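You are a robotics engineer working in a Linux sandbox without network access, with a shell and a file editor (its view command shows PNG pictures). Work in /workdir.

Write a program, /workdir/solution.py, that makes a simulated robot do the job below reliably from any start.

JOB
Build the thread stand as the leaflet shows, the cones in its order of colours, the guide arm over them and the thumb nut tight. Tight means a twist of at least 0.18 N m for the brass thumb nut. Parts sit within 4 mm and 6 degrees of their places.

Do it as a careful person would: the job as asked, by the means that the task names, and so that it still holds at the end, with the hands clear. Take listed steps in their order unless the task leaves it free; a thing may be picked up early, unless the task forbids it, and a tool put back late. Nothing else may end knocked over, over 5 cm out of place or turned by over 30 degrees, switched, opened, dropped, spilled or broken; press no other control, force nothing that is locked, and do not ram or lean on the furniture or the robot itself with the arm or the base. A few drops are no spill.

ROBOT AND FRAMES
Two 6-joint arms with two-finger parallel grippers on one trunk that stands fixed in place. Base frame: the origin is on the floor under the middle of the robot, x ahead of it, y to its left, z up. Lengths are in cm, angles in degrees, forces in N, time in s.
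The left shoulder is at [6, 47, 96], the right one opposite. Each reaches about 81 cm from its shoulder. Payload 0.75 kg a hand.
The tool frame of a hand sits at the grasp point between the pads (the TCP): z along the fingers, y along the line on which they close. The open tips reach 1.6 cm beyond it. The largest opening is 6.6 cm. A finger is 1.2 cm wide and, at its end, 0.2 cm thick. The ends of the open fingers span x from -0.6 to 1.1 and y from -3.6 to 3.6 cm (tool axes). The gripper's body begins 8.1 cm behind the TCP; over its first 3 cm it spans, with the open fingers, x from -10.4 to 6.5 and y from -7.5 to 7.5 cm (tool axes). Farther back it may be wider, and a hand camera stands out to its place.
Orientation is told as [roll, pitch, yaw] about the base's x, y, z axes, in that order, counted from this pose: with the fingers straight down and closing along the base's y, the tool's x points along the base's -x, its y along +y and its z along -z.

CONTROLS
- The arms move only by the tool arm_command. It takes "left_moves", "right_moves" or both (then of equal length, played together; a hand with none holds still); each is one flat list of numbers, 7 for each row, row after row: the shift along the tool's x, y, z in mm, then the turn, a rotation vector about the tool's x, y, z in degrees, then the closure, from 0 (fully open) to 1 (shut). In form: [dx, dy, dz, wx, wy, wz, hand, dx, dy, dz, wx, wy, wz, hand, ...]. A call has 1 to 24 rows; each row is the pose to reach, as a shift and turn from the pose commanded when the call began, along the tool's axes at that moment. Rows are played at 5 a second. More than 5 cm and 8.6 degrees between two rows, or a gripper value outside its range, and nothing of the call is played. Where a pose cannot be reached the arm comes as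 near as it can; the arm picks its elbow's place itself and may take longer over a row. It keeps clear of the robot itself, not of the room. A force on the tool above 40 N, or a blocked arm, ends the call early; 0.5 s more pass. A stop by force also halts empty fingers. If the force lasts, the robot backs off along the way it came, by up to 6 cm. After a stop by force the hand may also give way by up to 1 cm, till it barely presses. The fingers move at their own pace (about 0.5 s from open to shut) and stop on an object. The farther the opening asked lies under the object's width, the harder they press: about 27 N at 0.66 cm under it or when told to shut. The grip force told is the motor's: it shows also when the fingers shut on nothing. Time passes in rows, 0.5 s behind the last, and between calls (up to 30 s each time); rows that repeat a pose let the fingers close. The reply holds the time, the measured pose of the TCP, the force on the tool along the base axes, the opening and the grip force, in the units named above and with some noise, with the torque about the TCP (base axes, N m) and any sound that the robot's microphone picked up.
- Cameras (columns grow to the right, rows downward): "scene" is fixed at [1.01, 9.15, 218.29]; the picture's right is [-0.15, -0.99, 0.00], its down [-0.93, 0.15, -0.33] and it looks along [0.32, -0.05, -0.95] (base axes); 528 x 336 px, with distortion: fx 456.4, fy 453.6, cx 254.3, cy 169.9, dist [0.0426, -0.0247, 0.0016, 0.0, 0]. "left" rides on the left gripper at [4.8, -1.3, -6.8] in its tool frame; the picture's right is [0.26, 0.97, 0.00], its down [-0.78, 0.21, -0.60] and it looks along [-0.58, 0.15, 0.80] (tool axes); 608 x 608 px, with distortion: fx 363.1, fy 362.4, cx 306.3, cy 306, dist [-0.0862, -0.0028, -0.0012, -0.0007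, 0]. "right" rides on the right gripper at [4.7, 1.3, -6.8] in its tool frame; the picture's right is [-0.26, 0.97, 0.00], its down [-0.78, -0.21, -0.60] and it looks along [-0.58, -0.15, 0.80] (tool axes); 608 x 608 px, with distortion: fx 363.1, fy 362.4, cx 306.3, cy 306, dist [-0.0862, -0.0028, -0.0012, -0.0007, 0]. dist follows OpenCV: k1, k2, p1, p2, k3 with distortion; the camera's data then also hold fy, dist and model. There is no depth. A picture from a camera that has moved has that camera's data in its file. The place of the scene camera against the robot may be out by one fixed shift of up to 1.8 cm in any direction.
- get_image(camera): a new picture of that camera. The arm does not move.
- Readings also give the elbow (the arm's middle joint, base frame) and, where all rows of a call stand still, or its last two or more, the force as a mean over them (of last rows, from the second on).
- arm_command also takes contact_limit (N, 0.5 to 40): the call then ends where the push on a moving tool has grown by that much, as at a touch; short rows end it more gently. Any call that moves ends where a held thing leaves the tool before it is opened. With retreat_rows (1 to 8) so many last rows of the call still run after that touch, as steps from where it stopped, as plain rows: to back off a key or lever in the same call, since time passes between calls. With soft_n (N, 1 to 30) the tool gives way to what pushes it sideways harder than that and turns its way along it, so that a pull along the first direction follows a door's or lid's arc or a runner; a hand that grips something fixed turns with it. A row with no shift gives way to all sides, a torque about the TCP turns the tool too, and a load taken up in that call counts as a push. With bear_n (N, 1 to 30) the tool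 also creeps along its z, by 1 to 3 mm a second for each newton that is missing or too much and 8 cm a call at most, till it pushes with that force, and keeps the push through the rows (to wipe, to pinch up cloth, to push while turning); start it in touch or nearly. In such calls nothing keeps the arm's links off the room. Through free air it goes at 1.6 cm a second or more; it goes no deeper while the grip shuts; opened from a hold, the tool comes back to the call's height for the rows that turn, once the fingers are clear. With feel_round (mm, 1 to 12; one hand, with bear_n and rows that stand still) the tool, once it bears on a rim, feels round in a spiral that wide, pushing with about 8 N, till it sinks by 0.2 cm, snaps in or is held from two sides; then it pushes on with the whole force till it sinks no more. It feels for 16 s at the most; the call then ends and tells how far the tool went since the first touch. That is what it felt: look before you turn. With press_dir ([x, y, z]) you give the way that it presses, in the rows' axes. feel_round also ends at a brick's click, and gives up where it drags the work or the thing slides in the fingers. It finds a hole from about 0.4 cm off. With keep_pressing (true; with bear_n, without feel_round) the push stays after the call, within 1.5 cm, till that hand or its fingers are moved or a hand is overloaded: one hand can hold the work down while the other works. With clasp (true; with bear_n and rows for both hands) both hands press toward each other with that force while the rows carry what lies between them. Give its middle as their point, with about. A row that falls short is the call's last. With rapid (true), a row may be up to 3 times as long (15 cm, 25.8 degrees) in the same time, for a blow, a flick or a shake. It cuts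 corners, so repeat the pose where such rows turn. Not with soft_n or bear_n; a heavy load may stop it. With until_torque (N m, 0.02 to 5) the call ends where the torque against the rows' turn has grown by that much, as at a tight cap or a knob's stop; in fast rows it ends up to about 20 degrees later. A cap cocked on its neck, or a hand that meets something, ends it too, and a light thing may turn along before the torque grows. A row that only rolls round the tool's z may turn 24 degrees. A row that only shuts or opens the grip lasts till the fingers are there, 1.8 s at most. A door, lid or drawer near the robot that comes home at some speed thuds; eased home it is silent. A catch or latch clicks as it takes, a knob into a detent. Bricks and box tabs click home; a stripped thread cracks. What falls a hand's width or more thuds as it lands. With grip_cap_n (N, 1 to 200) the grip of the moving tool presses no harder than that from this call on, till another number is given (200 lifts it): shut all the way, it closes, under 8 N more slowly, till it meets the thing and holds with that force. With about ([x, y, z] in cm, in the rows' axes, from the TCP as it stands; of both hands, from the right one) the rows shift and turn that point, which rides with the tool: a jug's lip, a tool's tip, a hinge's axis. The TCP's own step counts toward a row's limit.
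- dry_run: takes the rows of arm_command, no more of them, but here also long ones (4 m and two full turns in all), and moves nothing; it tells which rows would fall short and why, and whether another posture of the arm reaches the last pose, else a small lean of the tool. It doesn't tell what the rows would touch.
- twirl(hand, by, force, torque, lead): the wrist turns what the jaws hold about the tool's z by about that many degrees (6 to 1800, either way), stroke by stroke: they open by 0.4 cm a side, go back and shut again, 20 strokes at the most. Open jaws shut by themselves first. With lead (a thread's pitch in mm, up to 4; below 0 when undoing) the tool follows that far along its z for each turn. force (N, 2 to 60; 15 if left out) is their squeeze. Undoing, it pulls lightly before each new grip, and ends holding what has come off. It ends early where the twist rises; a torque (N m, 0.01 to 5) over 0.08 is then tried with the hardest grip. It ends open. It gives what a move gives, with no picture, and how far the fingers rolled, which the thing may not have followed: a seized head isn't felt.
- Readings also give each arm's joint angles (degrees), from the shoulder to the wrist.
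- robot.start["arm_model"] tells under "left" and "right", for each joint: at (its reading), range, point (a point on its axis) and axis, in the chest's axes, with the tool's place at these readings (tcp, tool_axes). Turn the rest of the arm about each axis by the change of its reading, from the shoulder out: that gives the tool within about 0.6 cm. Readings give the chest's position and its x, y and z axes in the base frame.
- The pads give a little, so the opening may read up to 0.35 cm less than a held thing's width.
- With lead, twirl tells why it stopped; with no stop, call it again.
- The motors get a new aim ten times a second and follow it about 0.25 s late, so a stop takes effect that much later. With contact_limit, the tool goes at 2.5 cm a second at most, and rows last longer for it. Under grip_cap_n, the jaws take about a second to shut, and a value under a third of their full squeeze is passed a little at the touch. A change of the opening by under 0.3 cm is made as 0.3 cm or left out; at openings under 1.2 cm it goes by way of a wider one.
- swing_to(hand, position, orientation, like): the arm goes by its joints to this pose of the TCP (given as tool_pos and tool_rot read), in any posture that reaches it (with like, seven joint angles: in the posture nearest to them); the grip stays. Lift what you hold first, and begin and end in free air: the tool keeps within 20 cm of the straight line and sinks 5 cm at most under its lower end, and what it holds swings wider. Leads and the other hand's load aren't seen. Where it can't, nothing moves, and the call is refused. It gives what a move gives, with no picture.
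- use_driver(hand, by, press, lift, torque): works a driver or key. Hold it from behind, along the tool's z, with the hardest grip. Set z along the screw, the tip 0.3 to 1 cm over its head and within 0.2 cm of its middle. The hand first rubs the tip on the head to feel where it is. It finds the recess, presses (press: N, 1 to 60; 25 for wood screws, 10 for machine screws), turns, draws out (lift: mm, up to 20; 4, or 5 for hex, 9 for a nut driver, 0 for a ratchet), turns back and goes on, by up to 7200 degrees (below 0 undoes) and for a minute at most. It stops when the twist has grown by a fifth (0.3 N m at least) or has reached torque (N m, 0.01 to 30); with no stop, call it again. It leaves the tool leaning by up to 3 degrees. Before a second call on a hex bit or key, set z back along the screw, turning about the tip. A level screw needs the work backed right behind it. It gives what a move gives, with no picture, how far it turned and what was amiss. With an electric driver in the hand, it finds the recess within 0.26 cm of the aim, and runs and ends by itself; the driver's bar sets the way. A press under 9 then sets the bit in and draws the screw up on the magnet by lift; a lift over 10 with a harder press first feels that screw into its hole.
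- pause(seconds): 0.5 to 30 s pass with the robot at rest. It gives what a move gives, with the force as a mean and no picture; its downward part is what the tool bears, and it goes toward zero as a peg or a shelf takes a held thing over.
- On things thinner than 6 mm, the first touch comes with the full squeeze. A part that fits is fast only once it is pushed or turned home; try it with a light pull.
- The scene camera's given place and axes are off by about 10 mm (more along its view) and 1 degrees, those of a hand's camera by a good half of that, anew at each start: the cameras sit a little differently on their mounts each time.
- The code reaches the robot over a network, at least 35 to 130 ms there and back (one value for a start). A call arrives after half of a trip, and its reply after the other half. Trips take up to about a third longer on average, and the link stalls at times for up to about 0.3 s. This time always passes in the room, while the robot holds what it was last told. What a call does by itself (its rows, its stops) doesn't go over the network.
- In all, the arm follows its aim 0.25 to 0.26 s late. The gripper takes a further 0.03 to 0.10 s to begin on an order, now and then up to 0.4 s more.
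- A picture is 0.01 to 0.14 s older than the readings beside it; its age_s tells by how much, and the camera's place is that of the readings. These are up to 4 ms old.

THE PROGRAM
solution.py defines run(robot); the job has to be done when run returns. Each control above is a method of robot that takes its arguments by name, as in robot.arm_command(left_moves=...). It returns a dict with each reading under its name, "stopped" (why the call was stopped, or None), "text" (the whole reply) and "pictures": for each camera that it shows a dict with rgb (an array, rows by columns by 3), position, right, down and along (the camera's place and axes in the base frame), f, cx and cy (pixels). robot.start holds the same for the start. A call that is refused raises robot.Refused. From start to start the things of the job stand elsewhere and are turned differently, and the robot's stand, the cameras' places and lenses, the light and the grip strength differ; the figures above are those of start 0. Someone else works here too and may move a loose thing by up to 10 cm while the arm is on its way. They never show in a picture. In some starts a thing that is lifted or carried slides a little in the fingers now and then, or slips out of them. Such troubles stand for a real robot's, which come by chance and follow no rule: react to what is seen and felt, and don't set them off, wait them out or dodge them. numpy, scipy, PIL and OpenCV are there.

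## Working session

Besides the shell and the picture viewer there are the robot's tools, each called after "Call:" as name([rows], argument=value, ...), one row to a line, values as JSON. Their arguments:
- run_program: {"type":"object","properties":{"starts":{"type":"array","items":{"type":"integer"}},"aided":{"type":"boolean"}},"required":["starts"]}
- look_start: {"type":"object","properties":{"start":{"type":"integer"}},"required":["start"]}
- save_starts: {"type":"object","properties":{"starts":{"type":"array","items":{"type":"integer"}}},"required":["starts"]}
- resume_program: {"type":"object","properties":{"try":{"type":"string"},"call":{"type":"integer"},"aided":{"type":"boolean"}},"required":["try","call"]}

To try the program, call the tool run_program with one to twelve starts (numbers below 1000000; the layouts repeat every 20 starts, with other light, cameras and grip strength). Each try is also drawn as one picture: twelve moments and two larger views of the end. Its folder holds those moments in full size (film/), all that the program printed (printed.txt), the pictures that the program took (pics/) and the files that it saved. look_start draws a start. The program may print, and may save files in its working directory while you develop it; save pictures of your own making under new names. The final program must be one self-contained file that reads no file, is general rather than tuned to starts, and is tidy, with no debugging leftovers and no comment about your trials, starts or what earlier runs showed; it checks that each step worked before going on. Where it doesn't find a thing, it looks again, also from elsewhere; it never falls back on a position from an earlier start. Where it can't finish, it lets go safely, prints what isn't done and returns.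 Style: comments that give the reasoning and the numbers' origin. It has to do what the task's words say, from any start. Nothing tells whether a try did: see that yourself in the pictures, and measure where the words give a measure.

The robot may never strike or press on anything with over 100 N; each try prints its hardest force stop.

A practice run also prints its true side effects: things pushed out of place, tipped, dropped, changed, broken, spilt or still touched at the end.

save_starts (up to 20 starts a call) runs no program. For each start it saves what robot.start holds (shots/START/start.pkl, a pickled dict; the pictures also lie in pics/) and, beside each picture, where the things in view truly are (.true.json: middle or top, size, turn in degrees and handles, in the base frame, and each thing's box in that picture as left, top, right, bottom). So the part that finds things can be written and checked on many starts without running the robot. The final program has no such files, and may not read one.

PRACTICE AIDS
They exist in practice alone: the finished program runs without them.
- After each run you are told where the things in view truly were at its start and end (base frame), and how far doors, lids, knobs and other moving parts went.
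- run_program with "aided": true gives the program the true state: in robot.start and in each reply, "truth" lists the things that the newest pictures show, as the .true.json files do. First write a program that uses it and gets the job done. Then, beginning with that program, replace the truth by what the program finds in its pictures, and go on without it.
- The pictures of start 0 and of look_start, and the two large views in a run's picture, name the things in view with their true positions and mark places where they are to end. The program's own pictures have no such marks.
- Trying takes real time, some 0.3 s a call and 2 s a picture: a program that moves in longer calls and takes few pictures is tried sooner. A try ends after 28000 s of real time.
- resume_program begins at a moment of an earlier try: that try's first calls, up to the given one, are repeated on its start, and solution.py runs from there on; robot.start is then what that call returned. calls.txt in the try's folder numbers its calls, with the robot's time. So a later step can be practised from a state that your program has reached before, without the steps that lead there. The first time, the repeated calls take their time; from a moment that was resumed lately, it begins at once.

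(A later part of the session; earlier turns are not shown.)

```bash
cd /workdir; cat src/*.py > solution.py; cat dev/slide.py; cat src/d_belief.py src/e_scene.py
```

```text
"""pairs of own-camera pictures (after lift / at the seat) of a clean run"""
import sys,glob,json,os,cv2,numpy as np
def pairs(run):
    fs=sorted(glob.glob(f'/workdir/runs/{run}/pics/*.png'),key=lambda f:int(os.path.basename(f).split('_')[0]))
    fs=[f for f in fs if int(os.path.basename(f).split('_')[0])>0]
    calls=[l.split() for l in open(f'/workdir/runs/{run}/calls.txt')]
    idx=[i for i,c in enumerate(calls) if c[-1]=='get_image']
    P=[(i,f,json.load(open(f[:-3]+'json'))) for i,f in zip(idx,fs)]
    side=lambda f:f.split('_')[-1]
    out=[]
    for k in range(3,len(P)-1):
        i,f,j=P[k]; i0,f0,j0=P[k-1]
        if side(f)!=side(f0) or side(P[k-2][1])!=side(f) or side(P[k-3][1])!=side(f): continue
        d=np.array(j['position'])-j0['position']; d0=np.array(j0['position'])-P[k-2][2]['position']
        if np.linalg.norm(d[:2])<1 and 2<d[2]<8 and d0[2]<-0.8 and j0['position'][2]<102 and all(c[-1]=='arm_command' for c in calls[i0+1:i]):
            if side(P[k+1][1])==side(f): out.append((f,P[k+1][1]))
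    return out
if __name__=='__main__':
    ims=[]
    for run in sys.argv[1:]:
        for a,b in pairs(run):
            A,B=(cv2.imread(x)[::-1,::-1][170:470,170:440] for x in (a,b))
            im=cv2.resize(np.hstack([A,B]),None,fx=.66,fy=.66,interpolation=cv2.INTER_AREA); im[:,-2:]=255
            for y in range(20,198,30): im[y,::3]=(0,255,255)
            cv2.putText(im,run[-3:]+':'+os.path.basename(a)[:3],(5,14),0,0.45,(0,255,255),1); ims.append(im)
    while len(ims)%5: ims.append(0*ims[0])
    cv2.imwrite('/workdir/v/a.png',np.vstack([np.hstack(ims[i:i+5]) for i in range(0,len(ims),5)]))
# ---------------------------------------------------------------------------------------------
# Belief: one Kalman filter over the arms' errors and the poses of all things.
# Its frame is the robot's base frame, lowered so that the bench's top is z = 0.
# ---------------------------------------------------------------------------------------------

BENCH_HEIGHT, BENCH_HEIGHT_DOUBT = 74.0, 2.0  # a desk's height; the first picture of the base measures it


class Belief:
    def __init__(self):
        self.cov, self.owners = np.zeros((0, 0)), []

    def enrol(self, owner, size):
        owner.slot = slice(len(self.cov), len(self.cov) + size)
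        self.cov = np.pad(self.cov, (0, size))
        self.owners.append(owner)

    def drop_last(self):
        kept = self.owners.pop().slot.start
        self.cov = self.cov[:kept, :kept].copy()

    def renew(self, slot, cov, link=None):
        """Give a slot a new value: `link` @ state plus noise of covariance `cov`."""
        link = np.zeros((len(cov), len(self.cov))) if link is None else link
        across = link @ self.cov
        self.cov[slot, :], self.cov[:, slot] = across, across.T
        self.cov[slot, slot] = across @ link.T + cov

    def blank(self):
        return np.zeros((6, len(self.cov)))

    def absorb(self, relation, seen, information, pull):
        """Take in that a shape was `seen` at a pose; `relation` tells the expected pose and its slope."""
        done = np.zeros(len(self.cov))
        for _ in range(3):  # the first errors are degrees large, so the step is taken anew from where it led
            expected, slope = relation()
            across = self.cov @ slope.T
            gain = across @ np.linalg.inv(np.eye(6) + information @ slope @ across)
            step = gain @ (pull + information @ (twist_between(expected, seen) + slope @ done)) - done
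            for owner in self.owners:
                owner.nudge(step[owner.slot])
            done += step
        self.cov -= gain @ information @ across.T
        self.cov = (self.cov + self.cov.T) / 2


def held_against(frame, reference):
    """A relation for Belief.absorb: a frame's pose, told as if the reference stayed where it is now."""
    was = reference()[0]

    def relation():
        (place, slope), (now, reference_slope) = frame(), reference()
        return was @ inv(now) @ place, slope - carried(reference_slope, place[:3, 3] - now[:3, 3])

    return relation


class Thing:
    """Something on the bench or in a hand; `place` is then its pose in that hand's frame."""

    def __init__(self, belief, kind, place, doubt, link=None):
        self.belief, self.kind, self.place = belief, kind, place
        self.holder, self.seat, self.hue = None, None, np.zeros(3)
        self.sightings, self.misses = 0, 0
        belief.enrol(self, 6)
        belief.renew(self.slot, doubt, None if link is None else np.pad(link, ((0, 0), (0, 6))))

    def nudge(self, twist):
        self.place = nudged(self.place, twist)

    @property
    def world(self):
        return self.holder.tool @ self.place if self.holder else self.place

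    def frame(self, offset=np.eye(4)):
        """The pose of a frame fixed to the thing, and how the filter's state moves it."""
        if self.holder:
            tool, slope = self.holder.frame()
            slope = carried(slope, tool[:3, :3] @ self.place[:3, 3])
        else:
            tool, slope = np.eye(4), self.belief.blank()
        slope[:, self.slot] = both_ways(tool[:3, :3])
        world = tool @ self.place
        return world @ offset, carried(slope, world[:3, :3] @ offset[:3, 3])

    def loosen(self, doubt):
        self.belief.cov[self.slot, self.slot] += doubt

    def move_to(self, place, link, doubt):
        """Give the thing a new place, which shares the errors that `link` tells of."""
        self.place, self.holder, self.misses = place, None, 0
        self.belief.renew(self.slot, doubt, link)


class ArmModel:
    """Where a hand and its camera truly are, given what the motors read.

    The errors are joint zeros (degrees), the shift and lean of the arm's mount, a remainder that changes
    as the arm moves on, and the camera's seat. Their sizes follow the robot's data sheet."""
    ZEROS, MOUNT, REST, SEAT = slice(0, 6), slice(6, 12), slice(12, 18), slice(18, 24)
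    REMAINDER = spread(0.05, 0.1)

    def __init__(self, belief, start, side):
        self.belief, self.side, self.kin = belief, side, Kinematics(start, side)
        self.errors, self.seatings = np.zeros(24), 0
        self.errors[8] = -BENCH_HEIGHT
        belief.enrol(self, 24)
        cov = np.zeros((24, 24))
        cov[self.ZEROS, self.ZEROS] = np.diag(np.array([0.9, 0.9, 0.9, 2.7, 2.7, 2.7]) ** 2)
        cov[self.MOUNT, self.MOUNT] = spread(0.4, [0.35, 0.35, 0])
        cov[self.REST, self.REST] = self.REMAINDER
        cov[self.SEAT, self.SEAT] = spread([0.35, 0.35, 0.85], 0.35)
        belief.renew(self.slot, cov)
        self.q = np.array(start[side + "_joint angles"])[Kinematics.JOINTS]
        self.take_readings(start)
        self.pairs = [(self.reading, camera_pose(start["pictures"][side]))]  # a reading and its picture's place
        self.seat = inv(self.reading) @ self.pairs[0][1]

    def nudge(self, step):
        self.errors += step

    def take_readings(self, reply):
        self.width = reply[self.side + "_width"]
        self.reading = pose(from_rpy(reply[self.side + "_tool_rot"]), reply[self.side + "_tool_pos"])
        self.read_at(self.reading, np.array(reply[self.side + "_joint angles"])[Kinematics.JOINTS])

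    def read_picture(self, picture):
        """The joints creep after a move, so the reading is renewed from the camera's place in a picture. That place
        is the tool's reading moved by one offset in the tool's frame and a small one in the base frame."""
        self.pairs.append((self.reading, camera_pose(picture)))
        slopes = np.vstack([np.c_[tool[:3, :3], np.eye(3)] for tool, _ in self.pairs] + [0.1 * np.eye(6)[3:]])
        gaps = np.concatenate([(camera - tool)[:3, 3] for tool, camera in self.pairs] + [np.zeros(3)])
        on_tool, on_base = np.split(np.linalg.lstsq(slopes, gaps, rcond=None)[0], 2)
        self.read_at(pose(None, -on_base) @ camera_pose(picture) @ inv(pose(self.seat[:3, :3], on_tool)), self.q)

    def read_at(self, reading, q):
        q = self.kin.refined(q, reading)
        # What the model leaves unexplained stays much the same nearby, and is new some 25 degrees on.
        kept = math.exp(-np.linalg.norm(q - self.q) / 25)
        rest = np.arange(self.slot.start, self.slot.stop)[self.REST]
        link = self.belief.blank()
        link[:, rest] = kept * np.eye(6)
        self.belief.renew(slice(rest[0], rest[-1] + 1), (1 - kept ** 2) * self.REMAINDER, link)
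        self.errors[self.REST] *= kept
        zeros = np.arange(self.slot.start, self.slot.stop)[self.ZEROS]
        self.belief.cov[zeros, zeros] += (1 - kept) * 0.03 ** 2
        self.q = q

    def mount(self):
        about = pose(None, self.kin.shoulder)
        return nudged(about, self.errors[self.MOUNT]) @ inv(about)

    def true_pose(self, q):
        return nudged(self.mount() @ self.kin.forward(q + self.errors[self.ZEROS]), self.errors[self.REST])

    def joints_for(self, T, like=None):
        """The readings at which the tool is truly at T, or None if that is out of reach."""
        q = self.kin.inverse(inv(self.mount()) @ nudged(T, -self.errors[self.REST]))
        if q is None:
            return None
        return (q if like is None else self.kin.nearest(q, like)) - self.errors[self.ZEROS]

    @property
    def tool(self):
        return self.true_pose(self.q)

    def frame(self):
        tool, slope = self.tool, self.belief.blank()
        slope[:, self.slot][:, self.ZEROS] = self.kin.jacobian(self.q + self.errors[self.ZEROS])
        slope[:, self.slot][:, self.MOUNT] = carried(np.eye(6), tool[:3, 3] - apply(self.mount(), self.kin.shoulder))
        slope[:, self.slot][:, self.REST] = np.eye(6)
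        return tool, slope

    def camera_seat(self):
        return self.seat @ nudged(np.eye(4), self.errors[self.SEAT])

    def camera_frame(self):
        tool, slope = self.frame()
        camera = tool @ self.camera_seat()
        slope = carried(slope, camera[:3, 3] - tool[:3, 3])
        slope[:, self.slot][:, self.SEAT] = both_ways(camera[:3, :3])
        return camera, slope

    def fingers(self, tool):
        return [(shape, tool @ pose(None, [0, side * self.width / 2, 0])) for shape, side in zip(FINGERS, (1, -1))]


# ---------------------------------------------------------------------------------------------
# The scene: finding things, and keeping track of them from picture to picture
# ---------------------------------------------------------------------------------------------

CELL = 0.4  # cm; the maps of the bench cover what the arms can reach in front of the robot
GRID = np.stack(np.meshgrid(np.arange(18, 86, CELL), np.arange(-66, 60, CELL), indexing="ij"), -1)
# For each kind that is found by its colour: how many there are, and the height at which it is widest.
SOUGHT = {BASE: (1, 1.0), RACK: (1, 2.2), CONE: (3, 4.0), DISH: (3, 0.5), SLEEVE: (3, 1.6),
          GUIDE: (1, 0.8), NUT: (1, 0.9)}
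# How far a fitted outline may be off because the model is simpler than the thing (cm, degrees).
ROUGHNESS = {LEAFLET: spread(0.06, 0.15), CONE: spread(0.05, 0.4), RACK: spread(0.04, 0.2)}
FINE = spread(0.015, 0.08)
IN_A_HOLE = spread(0.03, [0.6, 0.6, 1.5])  # 0.3 mm of play in a hole 3 cm deep


def hue_of(tones):
    """Log colours without their brightness, as directions."""
    return unit(tones - tones.mean(-1, keepdims=True) + 1e-9)


def footprint(kind, yaw, grow=0.0):
    """The kind's solids from above as a mask on the grid's cells, with its origin in the middle."""
    half = int((np.linalg.norm(kind.shape.points[:, :2], axis=1).max() + 2.5) / CELL)
    cells = np.stack(np.meshgrid(*[np.arange(-half, half + 1) * CELL] * 2, indexing="ij"), -1) @ rz(yaw)[:2, :2]
    gaps = [np.linalg.norm(np.maximum(np.abs(cells - frame[:2, 3]) - size[:2], 0), axis=2) - size[3]
            for frame, size in kind.solids]
    return (np.min(gaps, 0) <= grow).astype(np.float32)


class Shot:
    """A picture with the arm that took it, and what it showed."""

    def __init__(self, arm, view):
        self.arm, self.view, self.fits = arm, view, {}
        self.seen, self.missed = set(), set()

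    @property
    def camera(self):
        return self.arm.tool @ self.arm.camera_seat()

    def pixels(self, points):
        return self.view.lens.project(apply(inv(self.camera), points))


class Scene:
    def __init__(self, belief, arms):
        self.belief, self.arms, self.things = belief, arms, []
        self.rng = np.random.default_rng(0)
        self.bench_colour, self.leaflet_hues = {}, None
        self.bare = np.zeros(GRID.shape[:2], bool)  # cells that have been seen as bare bench
        heights = np.ix_([arm.slot.start + 8 for arm in arms], [arm.slot.start + 8 for arm in arms])
        belief.cov[heights] += BENCH_HEIGHT_DOUBT ** 2

    def all(self, kind):
        return [thing for thing in self.things if thing.kind is kind]

    def one(self, kind):
        return max(self.all(kind), key=lambda thing: thing.sightings, default=None)

    def count(self, kind):
        """How many things of a kind are accounted for."""
        return len(self.all(kind)) - len(self.strays(kind))

    def strays(self, kind):
        """Loose things that were gone when last looked for, or that only one picture has shown."""
        return [thing for thing in self.all(kind)
                if (thing.misses or thing.sightings < 2) and not thing.seat and not thing.holder]

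    def add(self, kind, place, doubt, link=None):
        self.things.append(Thing(self.belief, kind, place, doubt, link))
        return self.things[-1]

    def unknown_solids(self):
        """What isn't modelled is given a wide berth: the wall behind the leaflet, and the gear that lies
        beyond the rack's end, which is lower than 12 cm."""
        leaflet, rack, solids = self.one(LEAFLET), self.one(RACK), []
        if leaflet:
            solids.append(cuboid(21, 60, -150, 150, 0, 100, pose(None, leaflet.place[:3, 3])))
        if rack:
            solids.append(cuboid(5, 40, -80, -19, 0, 12, pose(None, rack.place[:3, 3])))
        return solids

    def riders(self, thing):
        return [other for other in self.things if other.seat and other.seat.parent is thing]

    def jostle(self, rod):
        """A rod that has been touched may lean by its play (0.8 degrees), and takes along what is on it."""
        link = self.belief.blank().T
        for thing in [rod] + self.riders(rod):
            link[thing.slot] = carried(np.eye(6), thing.place[:3, 3] - apply(rod.place, 1.5 * UP))
            thing.loosen(spread(0.02, [0.5, 0.5, 1.0 * bool(thing.kind.symmetry)]) * (thing is not rod))
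        self.belief.cov += link @ spread(0, [0.4, 0.4, 1.5 * bool(rod.kind.symmetry)]) @ link.T

    def bed(self, rod):
        """A rod that is home has its foot in the middle of its hole's floor."""
        seat = rod.seat
        relation = held_against(rod.frame, lambda: seat.parent.frame(seat.frame))
        information = np.diag([600.0] * 3 + [0.0] * 3)  # within 0.04 cm, the play; nothing is said of its lean
        self.belief.absorb(relation, pose(rod.place[:3, :3], seat.place[:3, 3]), information, np.zeros(6))

    def screens(self, shot, but=()):
        """All that can hide a thing. Margins cover what is rough in the hands' shapes and places."""
        screens = [(thing.kind.shape, thing.world, 0.03) for thing in self.things if thing not in but]
        for arm in self.arms:
            own = arm is shot.arm
            screens += [(shape, place, 0.08 if own else 0.35) for shape, place in arm.fingers(arm.tool)]
            screens += [] if own else [(HAND, arm.tool, 0.5)]
        return screens

    def develop(self, arm, picture):
        """Make a shot of a picture: find the bench's colour in it, and mask the fingers."""
        arm.read_picture(picture)
        shot = Shot(arm, View(picture))
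        view = shot.view
        ground = ring(GRID[::4, ::4].reshape(-1, 2), 0)
        ground = ground[(ground[:, 0] > 25) & (ground[:, 0] < 60) & (np.abs(ground[:, 1]) < 35)]
        ground = ground[view.inside(shot.pixels(ground))]
        ground = ground[~hidden_by(self.screens(shot), shot.camera[:3, 3], ground)]
        if len(ground) > 30:
            colours = pick(view.rgb, shot.pixels(ground)[None])[0]
            colours = colours[(colours.min(1) > 0.75 * colours.max(1)) & (colours.min(1) > 60)]
            if len(colours) > 30:
                self.bench_colour[arm] = np.median(colours, 0)
        view.bench_colour = self.bench_colour.get(arm, view.bench_colour)
        if arm.seatings < 3 and arm.width > 6:
            arm.seatings += self.seat_camera(shot)
            view.maps.clear()
        for shape, place in arm.fingers(arm.tool):
            for _, _, corners in shape.pieces:
                between = np.vstack([corners + s * (np.roll(corners, 4, 0) - corners) for s in (0, 0.25, 0.5)])
                cv2.fillConvexPoly(view.free, cv2.convexHull(shot.pixels(apply(place, between)).astype(np.int32)), 0)
        view.free = cv2.erode(view.free, np.ones((7, 7)))
        return shot

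    def fit(self, shot, frame, shape, paint, screens, roughness):
        """Fit a shape at `frame`; gives the fit and a function that takes it into the belief."""
        relation = held_against(frame, shot.arm.camera_frame)
        place, slope = relation()
        doubt = slope @ self.belief.cov @ slope.T + roughness
        fit = Fit(shot.view, shot.camera, shape, paint, place, doubt, screens, self.rng)

        def accept(worth=1.0):
            damping = worth * np.linalg.inv(np.eye(6) + fit.information @ roughness)
            self.belief.absorb(relation, fit.place, damping @ fit.information, damping @ fit.pull)

        return fit, accept

    def seat_camera(self, shot):
        """The open fingers, in the camera's own picture, tell how it sits on the hand."""
        shape = Shape()
        for tip, side in zip(FINGER_TIPS, (1, -1)):
            shape.loft(np.reshape(tip.pieces[0][2], (2, 4, 3)) + [0, side * shot.arm.width / 2, 0], skip=(0,))
        fit, accept = self.fit(shot, shot.arm.frame, shape, "black", [], spread(0.06, 0.4))
        shot.fits["fingers"] = fit
        if fit.support > 0.6 and fit.contrast > 0.6:
            accept()
            return True
        return False

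    def fit_thing(self, shot, thing, screens):
        return self.fit(shot, thing.frame, thing.kind.shape, thing.kind.paint, screens, ROUGHNESS.get(thing.kind, FINE))

    def grant_jump(self, shots, thing, jumps):
        """Grant the least of the `jumps`, each a doubt, with which the thing fits clearly better in some picture.
        Gives the pictures with the best fit first, or none if the thing has stayed put."""
        def fits(jump):
            thing.loosen(jump)
            found = [self.fit_thing(shot, thing, self.screens(shot, [thing]))[0] for shot in shots]
            thing.loosen(-jump)
            return found

        best, granted = fits(0), None
        for jump in jumps:
            if all(fit.support > 0.6 and fit.surprise < 3 for fit in best if fit.in_view):
                break
            wider = fits(jump)
            if any(new.support > 0.5 and (new.evidence > 1.2 * old.evidence + 1.5 or old.surprise > 4)
                   for old, new in zip(best, wider)):
                best, granted = wider, jump
        if granted is None:
            return []
        thing.loosen(granted)
        return sorted(shots, key=lambda shot: -best[shots.index(shot)].support)

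    def measure(self, shot, thing, strict=False, worth=1.0):
        """Look for a thing where it is expected. A thing that is new has to show more plainly."""
        kind = thing.kind
        screens = self.screens(shot, [thing] + [stray for stray in self.strays(kind) if strict and stray.misses])
        fit, accept = self.fit_thing(shot, thing, screens)
        shot.fits[thing] = fit
        if strict:
            plain = fit.support > 0.55 and fit.contrast > (0.3 if kind is LEAFLET else 0.45) and fit.share > 0.55
            plain = plain and (kind in (BASE, LEAFLET) or self.stands_free(thing, fit.place))
        else:
            # A thing in a hand is known to be there, and the hand's shadow may take its colour away.
            vouched = fit.contrast > 0.4 or not kind.paint or (thing.holder and fit.in_view and fit.blur < 8)
            plain = fit.support > (0.4 if vouched else 0.5)
        # A wide search finds a few edges anywhere; it has to rest on a good part of the thing, or on a close view.
        if plain and fit.surprise < 5 and (fit.blur < 8 or fit.share > 0.3 or fit.edges.weight.sum() > 35):
            accept(worth)
            shot.seen.add(thing)
            thing.sightings, thing.misses = thing.sightings + 1, 0
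            if kind is CONE:
                thread = apply(thing.world, np.outer(np.arange(2, 7.5, 0.5), UP))
                thing.hue = thing.hue + self.hue_at(shot, thread, screens)
            return True
        if fit.in_view and fit.share > 0.55:
            shot.missed.add(thing)
            thing.misses += 1
        return False

    def stands_free(self, thing, place):
        """No thing can be where another one is."""
        others = Room(self, [other for other in self.things if other is thing or other.misses], surroundings=False)
        points = apply(place, thing.kind.shape.points[::3])
        return np.quantile(others.distances(np.c_[points, np.zeros(len(points))]), 0.1) > 0.05

    @staticmethod
    def hue_at(shot, points, screens):
        """The sum of the hues at those of the points that are in plain view."""
        px = shot.pixels(points)
        plain = shot.view.inside(px) & ~hidden_by(screens, shot.camera[:3, 3], points)
        return plain @ hue_of(pick(shot.view.balanced(), px[None])[0])

    def track(self, shot):
        """Big fixed things go first: they pin the camera down, which narrows the search for the rest."""
        order = {BASE: 0, RACK: 1, LEAFLET: 3, SPINDLE: 4, MAST: 4}
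        for thing in sorted(self.things, key=lambda thing: order.get(thing.kind, 2)):
            if not thing.holder:
                self.measure(shot, thing)

    def from_above(self, shot, height, image):
        """An image laid onto the level plane at a height, and where that plane is in plain view."""
        px = shot.pixels(np.dstack([GRID, np.full(GRID.shape[:2], height)]))
        return pick(image, px), pick(shot.view.free, px) * shot.view.inside(px)

    def guesses(self, shot, kind):
        """Poses at which a patch of the kind's colour has about its footprint, the best first."""
        height = SOUGHT[kind][1]
        paint, clear = self.from_above(shot, height, shot.view.paint(kind.paint))
        cells = np.argwhere(clear * paint > 0.2)
        known = [(thing.kind.shape, thing.world, 0.3) for thing in self.things
                 if thing.seat or thing.holder or not thing.misses]
        taken = cells[hidden_by(known, shot.camera[:3, 3], ring(GRID[tuple(cells.T)], height))]
        clear[tuple(taken.T)] = 0
        evidence = (2 * paint - 1) * clear
        yaws = np.arange(0, kind.symmetry or 1, 6)
        scores = []
        for yaw in yaws:
            inner = footprint(kind, yaw, -0.3 * (not kind.symmetry))
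            outer = footprint(kind, yaw, 2.2) - footprint(kind, yaw, 0.9)
            template = 0.6 * inner / inner.sum() - 0.4 * outer / outer.sum()
            scores.append(cv2.filter2D(evidence, -1, template, borderType=cv2.BORDER_CONSTANT))
        scores, found = np.array(scores), []
        while len(found) < SOUGHT[kind][0] + 3 and scores.max() > 0.4:
            k, i, j = np.unravel_index(scores.argmax(), scores.shape)
            found.append(pose(rz(yaws[k]), [*GRID[i, j], 0]))
            near = np.linalg.norm(GRID - GRID[i, j], axis=2) < max(kind.shape.radius * 0.8, 2)
            scores[np.abs(wrapped(yaws - yaws[k])) < 40] *= ~near
        return found

    def discover(self, shot, kind):
        """Add the things of a kind that this picture shows and that aren't known yet."""
        for guess in self.guesses(shot, kind):
            if len(self.all(kind)) == SOUGHT[kind][0] and not set(self.strays(kind)) - shot.seen:
                break
            # The guess was made through this camera, so it shares the camera's errors.
            camera, slope = shot.arm.camera_frame()
            link = carried(slope, guess[:3, 3] - camera[:3, 3])
            ray = guess[:3, 3] - camera[:3, 3]
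            link[:2] -= np.outer(ray[:2] / ray[2], link[2])
            link[2:5] = 0
            link[5] *= bool(kind.symmetry)
            reach = 0.4 + 0.2 * kind.shape.radius
            self.try_out(shot, kind, guess, spread([reach, reach, 0.01], [0.1, 0.1, 5 * bool(kind.symmetry)]), link)

    def try_out(self, shot, kind, place, doubt, link):
        """Test a guess. If all of its kind are known already, it is the nearest one that went missing."""
        trial = self.add(kind, place, doubt, link)
        found = self.measure(shot, trial, strict=True)
        if found and len(self.all(kind)) <= SOUGHT.get(kind, (1,))[0]:
            return
        self.things.remove(trial)
        shot.missed.discard(trial)
        shot.seen.discard(trial)
        if found:
            thing = min((stray for stray in self.strays(kind) if stray not in shot.seen),
                        key=lambda stray: (not stray.misses, np.linalg.norm(stray.place[:3, 3] - trial.place[:3, 3])))
            turn = wrapped(bearing(thing.place[:3, 0]) - bearing(trial.place[:3, 0]))
            thing.move_to(*trial.frame(pose(rz(turn - wrapped(turn, kind.symmetry or 360)))), np.zeros((6, 6)))
            thing.hue, shot.fits[thing] = trial.hue, shot.fits[trial]
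            shot.seen.add(thing)
            shot.missed.discard(thing)
            for rider in self.riders(thing):
                rider.move_to(*rider.seat.linked(), IN_A_HOLE)
        self.belief.drop_last()

    def map_bench(self, shot):
        """Note where the picture shows bare bench: grey, and neither much lighter nor darker than the rest."""
        tone, clear = self.from_above(shot, 0.0, shot.view.balanced())
        self.bare |= (clear > 0.9) & (np.ptp(tone, axis=2) < 0.09) & (tone.mean(2) > -0.35) & (tone.mean(2) < 0.12)

    def take_in(self, shot):
        """All that is done with any picture: track what is known, and look for what is missing."""
        self.track(shot)
        for kind, (count, _) in SOUGHT.items():
            if (kind is BASE or self.all(BASE)) and self.count(kind) < count:
                self.discover(shot, kind)
            if kind is BASE and self.all(BASE) and not self.all(LEAFLET):
                # The leaflet stands behind the base, facing the robot.
                place, link = self.one(BASE).frame(pose(None, [11, 0, 0]))
                self.try_out(shot, LEAFLET, place, spread([2.5, 6, 0.01], [0.1, 0.1, 2.5]), link)
        if self.all(BASE):
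            self.map_bench(shot)
        if self.leaflet_hues is None and self.one(LEAFLET) in shot.seen:
            self.read_leaflet(shot)

    def read_leaflet(self, shot):
        """The cones are the three big patches of colour in the drawing of the finished stand, lower left."""
        left, up = np.meshgrid(np.arange(18, 3, -0.1), np.arange(8, 1.5, -0.1))
        leaflet = self.one(LEAFLET)
        points = apply(leaflet.place @ LEAFLET_FACE, np.dstack([0 * left, left, up]))
        px = shot.pixels(points)
        if not (shot.view.inside(px).all() and pick(shot.view.free, px).min() > 0.5) or hidden_by(
                self.screens(shot, [leaflet]), shot.camera[:3, 3], points[::8, ::8].reshape(-1, 3)).any():
            return
        tone = pick(shot.view.balanced(), px)
        tone -= np.median(tone, (0, 1))  # the paper's own tint
        mask = cv2.erode((np.ptp(tone, axis=2) > 0.45).astype(np.uint8), np.ones((3, 3)))
        _, labels, stats, middles = cv2.connectedComponentsWithStats(mask)
        areas = np.r_[stats[1:, cv2.CC_STAT_AREA], 0, 0, 0, 0]
        largest = np.argsort(-areas)[:4]
        if areas[largest[2]] > max(100, 2 * areas[largest[3]]):  # 1 square cm; a drawn cone has about 3
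            patches = sorted(largest[:3] + 1, key=lambda label: middles[label, 0])
            self.leaflet_hues = [unit(hue_of(tone[labels == label]).sum(0)) for label in patches]
```

```bash
cd /workdir; cat src/g_room.py; sed -n 1,214p src/a_geometry.py
```

```text
# ---------------------------------------------------------------------------------------------
# Clearance: the arm as balls (x, y, z, radius), everything else as upright rounded boxes
# ---------------------------------------------------------------------------------------------

def block_balls(x0, x1, y0, y1, z0, z1):
    low, high = np.array([x0, y0, z0]), np.array([x1, y1, z1])
    inset = (high - low).min() / 2
    rows = [np.linspace(a + inset, b - inset, math.ceil((b - a - 2 * inset) / inset - 1e-6) + 1)
            for a, b in zip(low, high)]
    return [(*centre, 1.2 * inset) for centre in itertools.product(*rows)]


def finger_balls():
    """Rows of balls across the finger, which tapers to an edge 1 cm wide and 0.17 cm thick."""
    balls, sides = [], ([-1.9, -2.7, -0.16], [1.9, 2.7, 0.83], [0.3, 0.4, 0], [2.8, 3.1, 0.17])
    for z in (1.5, 1.05, 0.5, -0.15, -0.9, -1.8, -2.8, -4.0, -5.3, -6.8):
        x0, x1, y0, y1 = (np.interp(z, [-8.1, -5.5, 1.65], side) for side in sides)
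        r = (y1 - y0) / 2
        balls += [(x, y0 + r, z, r + 0.03) for x in np.linspace(x0 + 0.8 * r, x1 - 0.8 * r, 4)]
    return np.array(balls)


FINGER_BALLS = finger_balls()
BODY_BALLS = np.array([ball for block in HAND_BLOCKS for ball in block_balls(*block)])
LINK_RADIUS = 4.2  # of the arm's links with their motors
FAR = 100.0  # the gap to what isn't there


def hand_balls(tool, width):
    """The balls of the fingers, then those of the hand's body."""
    finger = FINGER_BALLS + [0, width / 2, 0, 0]
    balls = np.vstack([finger, finger * [1, -1, 1, 1], BODY_BALLS])
    return np.c_[apply(tool, balls[:, :3]), balls[:, 3]]


def link_balls(arm, q):
    """The tool's pose, and the balls of the forearm and the upper arm's far half."""
    tool, points, _ = arm.kin.chain(q + arm.errors[arm.ZEROS])
    shoulder, elbow, wrist = apply(arm.mount(), points[[1, 2, 4]])
    centres = np.vstack([np.linspace(wrist, elbow, 7), np.linspace(elbow, shoulder, 7)[1:4]])
    return arm.mount() @ tool, np.c_[centres, np.full(len(centres), LINK_RADIUS)]


def outline_balls(kind, place):
    points = kind.shape.points[::max(len(kind.shape.points) // 150, 1)]
    return np.c_[apply(place, points), np.full(len(points), 0.2)]


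def load_balls(arm, tool):
    return outline_balls(arm.load.kind, tool @ arm.load.place) if arm.load else np.zeros((0, 4))


def arm_balls(arm, q, width):
    """A coarse stand-in for a whole arm with its load, for the other one to keep clear of."""
    tool, links = link_balls(arm, q)
    fingers, body = np.split(hand_balls(tool, width), [2 * len(FINGER_BALLS)])
    return np.vstack([fingers[3::4], body, links, load_balls(arm, tool)[::4]])


class Room:
    """What an arm has to keep clear of. Gaps are given less the margin that each sort of neighbour needs."""
    TRUNK = cuboid(-25, 12, -62, 62, -BENCH_HEIGHT, 14)  # the robot's own stand, below the shoulders

    def __init__(self, scene, but=(), balls=None, to_come=(), surroundings=True):
        placed = [(thing.kind, thing.place) for thing in scene.things if thing not in but and not thing.holder]
        solids = [(place @ frame, size) for kind, place in [*placed, *to_come] for frame, size in kind.solids]
        solids += scene.unknown_solids() * surroundings + [self.TRUNK]
        back = np.array([inv(frame) for frame, _ in solids])
        self.turn, self.shift = back[:, :3, :3].reshape(-1, 3), back[:, :3, 3]
        self.size, self.balls = np.array([size for _, size in solids], float), balls

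    def distances(self, balls):
        """From each ball to the nearest solid."""
        local = np.abs((balls[:, :3] @ self.turn.T).reshape(len(balls), -1, 3) + self.shift) - self.size[:, :3]
        x, y, z = local[..., 0], local[..., 1], local[..., 2]
        side = np.hypot(np.maximum(x, 0), np.maximum(y, 0)) + np.minimum(np.maximum(x, y), 0) - self.size[:, 3]
        to_solids = np.hypot(np.maximum(side, 0), np.maximum(z, 0)) + np.minimum(np.maximum(side, z), 0)
        return to_solids.min(1) - balls[:, 3]

    def gaps(self, arm, q, width, loaded=False, tips_low=False):
        """The least room left round the arm: toward the things, and toward the other arm."""
        tool, links = link_balls(arm, q)
        balls = np.vstack([hand_balls(tool, width), links] + [load_balls(arm, tool)] * loaded)
        floor = balls[:, 2] - balls[:, 3]
        body = slice(2 * len(FINGER_BALLS), 2 * len(FINGER_BALLS) + len(BODY_BALLS) + len(links))
        gaps = np.minimum(self.distances(balls), np.inf if tips_low else floor)
        # The body is known less well than the fingers, and swings wider for the same error.
        gaps[body] = np.minimum(gaps[body], floor[body]) - 0.4
        if self.balls is None:
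            return np.array([gaps.min(), FAR])
        mine = np.vstack([balls[3:body.start:4], balls[body], balls[body.stop::4]])
        between = np.linalg.norm(mine[:, None, :3] - self.balls[:, :3], axis=2) - mine[:, 3:] - self.balls[:, 3]
        return np.array([gaps.min(), between.min() - 3])  # 3 cm keep the robot's own guard from stepping in

    def gap(self, arm, q, width, **options):
        return self.gaps(arm, q, width, **options).min()


def allowed(arm, q):
    """Inside the joints' ranges with room for the bands, and not so stretched that the elbow loses its say."""
    return q is not None and q[2] > 17 and (q > arm.kin.range[:, 0] + 4).all() and (q < arm.kin.range[:, 1] - 4).all()


def route(arm, goal, room, rng):
    """Joint waypoints to `goal` with 2 cm to spare (less only near tight ends), or None."""
    start = arm.q

    def gaps(q):
        return room.gaps(arm, q, arm.width, loaded=True)

    def corners(q):
        tool = arm.true_pose(q)
        return np.vstack([tool[:3, 3], load_balls(arm, tool)[::10, :3]])

    ends = [(corners(q), gaps(q)) for q in (start, goal)]
    if ends[1][1].min() < -0.3:
        return None

    def clear(a, b):
        first = arm.command if a is start else a + arm.band(a, np.sign(a - start))
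        last, way = arm.swing_command(b, a)
        steps = math.ceil(np.abs((b - a) * [1, 1, 0.8, 0.3, 0.35, 0.3]).max() / 1.5) + 1
        for s in sorted(np.arange(1, steps) / steps, key=lambda s: abs(s - 0.5)):
            # Friction holds a joint until its command has crossed the band.
            q = first + s * (last - first) - (last - b)
            q = np.where((q - a) * way > 0, q, a)
            needed = [tight - 0.25 * np.abs(tight) + 0.25 * np.linalg.norm(corners(q) - end, axis=1).max() - 0.05
                      for end, tight in ends]
            if (gaps(q) < np.minimum(np.minimum(*needed), 2.0)).any():
                return False
        return True

    def lifted(q, height, back=0.0):
        """The same hand higher up and drawn back toward the shoulder, the farther where the reach asks for it."""
        T = arm.true_pose(q)
        outward = unit((T[:3, 3] - arm.kin.shoulder) * [1, 1, 0])
        for more in (0, 4, 8, 14):
            via = arm.joints_for(pose(T[:3, :3], T[:3, 3] + UP * height - (back + more) * outward), q)
            if allowed(arm, via):
                return via
        return q

    options = [[]] + [[lifted((start + goal) / 2, h)] for h in (5, 10, 16)]
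    for a, b in sorted(itertools.product((0, 4, 9, 16, 24), repeat=2), key=sum)[1:]:
        options.append([lifted(q, h) for q, h in ((start, a), (goal, b)) if h])
    options += [[lifted(start, h, back)] for h in (0, 5) for back in (6, 14)]
    for _ in range(80):
        middle = (start + goal) / 2 + rng.normal([0, -15, 5, 0, 0, 0], [18, 12, 18, 10, 15, 10])
        if allowed(arm, middle):
            leaving, arriving = (lifted(q, rng.uniform(1, 14), max(rng.uniform(-10, 12), 0)) for q in (start, goal))
            options.append([leaving, middle, arriving])
    for vias in options:
        path = [start] + vias + [goal]
        if all(gaps(via).min() > 0.5 for via in vias) and all(clear(a, b) for a, b in zip(path, path[1:])):
            return path[1:]
    return None


"""Builds the thread stand as its leaflet shows.

The arms are soft and their readings are degrees off, while the parts fit within a millimetre. So the two hand
cameras fit outline models of the parts to their pictures, and one Kalman filter learns from these fits both
where the things are and how the arms err. One hand carries a part while the other one's camera watches it meet
its seat from the side. Each step is checked in a picture; after any trouble the hands are emptied, the bench is
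seen afresh and the step begins again.

The file runs from the bottom layer up: geometry, shapes, pictures, belief, scene, arm, clearance, planning,
skills, the thumb nut, and the job.
"""
import itertools
import math

import cv2
import numpy as np
from scipy.spatial.transform import Rotation

# ---------------------------------------------------------------------------------------------
# Geometry. Lengths are in cm. A pose is a 4 x 4 matrix; a twist is [shift, turn in radians].
# ---------------------------------------------------------------------------------------------

UP = np.array([0.0, 0.0, 1.0])
FINGERS_DOWN = np.diag([-1.0, 1.0, -1.0])
DEG = math.pi / 180


def unit(v):
    v = np.asarray(v, float)
    return v / np.linalg.norm(v, axis=-1, keepdims=True)


def rot(vector):
    return cv2.Rodrigues(np.asarray(vector, float))[0]


def rotvec(R):
    return Rotation.from_matrix(R).as_rotvec()


def rz(degrees):
    return rot(UP * degrees * DEG)


def pose(R=None, p=(0, 0, 0)):
    T = np.eye(4)
    if R is not None:
        T[:3, :3] = R
    T[:3, 3] = p
    return T


def inv(T):
    return pose(T[:3, :3].T, -T[:3, :3].T @ T[:3, 3])


def apply(T, points):
    return np.asarray(points, float) @ T[:3, :3].T + T[:3, 3]


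def nudged(T, twist):
    return pose(rot(twist[3:]) @ T[:3, :3], T[:3, 3] + twist[:3])


def twist_between(A, B):
    return np.r_[B[:3, 3] - A[:3, 3], rotvec(B[:3, :3] @ A[:3, :3].T)]


def raised(T, height):
    return pose(T[:3, :3], T[:3, 3] + UP * height)


def apart(A, B):
    """The level distance between two poses."""
    return np.linalg.norm(A[:2, 3] - B[:2, 3])


def carried(twists, lever):
    """The same twists (one a column), told about a point `lever` farther on."""
    return np.vstack([twists[:3] + np.cross(twists[3:].T, lever).T, twists[3:]])


def both_ways(R):
    return np.kron(np.eye(2), R)


def angle(a, b):
    return math.degrees(math.acos(np.clip(unit(a) @ unit(b), -1, 1)))


def bearing(v):
    return math.degrees(math.atan2(v[1], v[0]))


def wrapped(degrees, period=360):
    return (degrees + period / 2) % period - period / 2


def spread(shift, turn):
    """Covariance of a twist from its standard deviations in cm and degrees."""
    return np.diag(np.r_[np.broadcast_to(shift, 3), np.broadcast_to(turn, 3) * DEG] ** 2)


def grip_axes(heading, tilt):
    """Tool axes with level jaws, the fingers `tilt` degrees from straight down toward `heading`.

    The hand camera is then under the fingers, where it sees a held part's foot and the seat below."""
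    return rz(heading) @ rot([0, -tilt * DEG, 0]) @ FINGERS_DOWN


def to_rpy(R):
    return Rotation.from_matrix(R @ FINGERS_DOWN).as_euler("xyz", degrees=True)


def from_rpy(rpy):
    return Rotation.from_euler("xyz", rpy, degrees=True).as_matrix() @ FINGERS_DOWN


class Kinematics:
    """An arm as robot.start describes it: yaw, shoulder, elbow and a wrist of three crossing axes."""
    JOINTS = [0, 1, 3, 4, 5, 6]  # the third of the seven readings has no range

    def __init__(self, start, side):
        model = start["arm_model"][side]
        chest = pose(np.array(start["chest axes"], float).T, start["chest position"])
        self.points = apply(chest, np.array(model["point"])[self.JOINTS])
        self.axes = unit(np.array(model["axis"])[self.JOINTS] @ chest[:3, :3].T)
        self.range = np.array(model["range"], float)[self.JOINTS]
        u, _, vt = np.linalg.svd(np.array(model["tool_axes"]).T)
        self.tool = chest @ pose(u @ vt, model["tcp"])
        self.tool, self.points, self.axes = self.chain(-np.array(model["at"], float)[self.JOINTS])
        self.shoulder = self.points[1]
        upper, fore = self.points[2] - self.points[1], self.points[4] - self.points[2]
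        self.upper, self.fore = np.linalg.norm(upper), np.linalg.norm(fore)
        self.upper_lean = math.atan2(upper[0], upper[2])
        self.hand = np.linalg.norm(self.tool[:3, 3] - self.points[4])
        self.signs = np.sign(self.axes[[0, 3, 5], 2])

    def chain(self, q):
        """The tool's pose, and a point on each joint's axis with that axis."""
        R, p, points, axes = np.eye(3), np.zeros(3), np.empty((6, 3)), np.empty((6, 3))
        for j in range(6):
            points[j], axes[j] = R @ self.points[j] + p, R @ self.axes[j]
            R = R @ rot(self.axes[j] * q[j] * DEG)
            p = points[j] - R @ self.points[j]
        return pose(R, p) @ self.tool, points, axes

    def forward(self, q):
        return self.chain(q)[0]

    def jacobian(self, q):
        """The tool's twist for one degree of each joint."""
        T, points, axes = self.chain(q)
        return np.vstack([np.cross(axes, T[:3, 3] - points).T, axes.T]) * DEG

    def inverse(self, T):
        """Joint angles with the elbow up and the forearm rolled by 90 degrees at most, or None."""
        w = T[:3, 3] - self.hand * T[:3, 2] - self.shoulder
        d = np.linalg.norm(w)
        if not 5 < d < self.upper + self.fore - 0.02:
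            return None
        yaw, lean = math.atan2(w[1], w[0]), math.atan2(math.hypot(w[0], w[1]), w[2])
        shoulder = lean - math.acos((self.upper ** 2 + d * d - self.fore ** 2) / (2 * self.upper * d)) - self.upper_lean
        fore = lean + math.acos((self.fore ** 2 + d * d - self.upper ** 2) / (2 * self.fore * d))
        M = (rot(UP * yaw) @ rot([0, fore, 0])).T @ T[:3, :3] @ self.tool[:3, :3].T
        s = math.copysign(1, M[0, 2])
        wrist = (math.atan2(s * M[1, 2], s * M[0, 2]), s * math.acos(np.clip(M[2, 2], -1, 1)),
                 math.atan2(s * M[2, 1], -s * M[2, 0]))
        return np.degrees([yaw * self.signs[0], shoulder, fore - shoulder,
                           wrist[0] * self.signs[1], wrist[1], wrist[2] * self.signs[2]])

    @staticmethod
    def nearest(q, like):
        """Of the wrist's two postures for the same pose, the one nearer to `like`."""
        flipped = np.r_[q[:3], wrapped(q[3] + 180), -q[4], wrapped(q[5] + 180)]
        return min((q, flipped), key=lambda c: np.abs(c - like).sum())

    def refined(self, q, T):
        """Joint readings are rounded to 0.1 degrees (1 mm at full reach); the tool's pose is finer."""
        weights = np.r_[[1 / 0.01] * 3, [1 / (0.03 * DEG)] * 3]
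        rows = np.vstack([self.jacobian(q) * weights[:, None], np.eye(6) / 0.05])
        misses = np.r_[twist_between(self.forward(q), T) * weights, np.zeros(6)]
        return q + np.linalg.lstsq(rows, misses, rcond=None)[0]

    def levers(self, q):
        """Gravity's lever (m) about each joint, summed over the elbow, the wrist and the hand."""
        T, points, axes = self.chain(q)
        masses = np.array([points[2], points[4], points[4] + 8 * T[:3, 2]])
        arms = np.cross(masses[None] - points[:, None], -UP) @ axes[:, :, None]
        return (arms[..., 0] * (np.arange(6)[:, None] < [2, 3, 6])).sum(1) / 100


class Lens:
    def __init__(self, picture):
        self.f = np.array([picture["f"], picture.get("fy", picture["f"])], float)
        self.c = np.array([picture["cx"], picture["cy"]], float)
        self.dist = np.array(picture.get("dist", np.zeros(5)), float)

    def project(self, points):
        z = np.maximum(points[..., 2], 1e-3)
        x, y = np.clip(points[..., 0] / z, -9, 9), np.clip(points[..., 1] / z, -9, 9)
        k1, k2, p1, p2, k3 = self.dist
        r2 = np.minimum(x * x + y * y, 2.5)  # farther out the polynomial would fold points back into view
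        gain = 1 + r2 * (k1 + r2 * (k2 + r2 * k3))
        u = x * gain + 2 * p1 * x * y + p2 * (r2 + 2 * x * x)
        v = y * gain + p1 * (r2 + 2 * y * y) + 2 * p2 * x * y
        return np.stack([u, v], -1) * self.f + self.c


def camera_pose(picture):
    u, _, vt = np.linalg.svd(np.array([picture["right"], picture["down"], picture["along"]], float).T)
    return pose(u @ vt, picture["position"])
```

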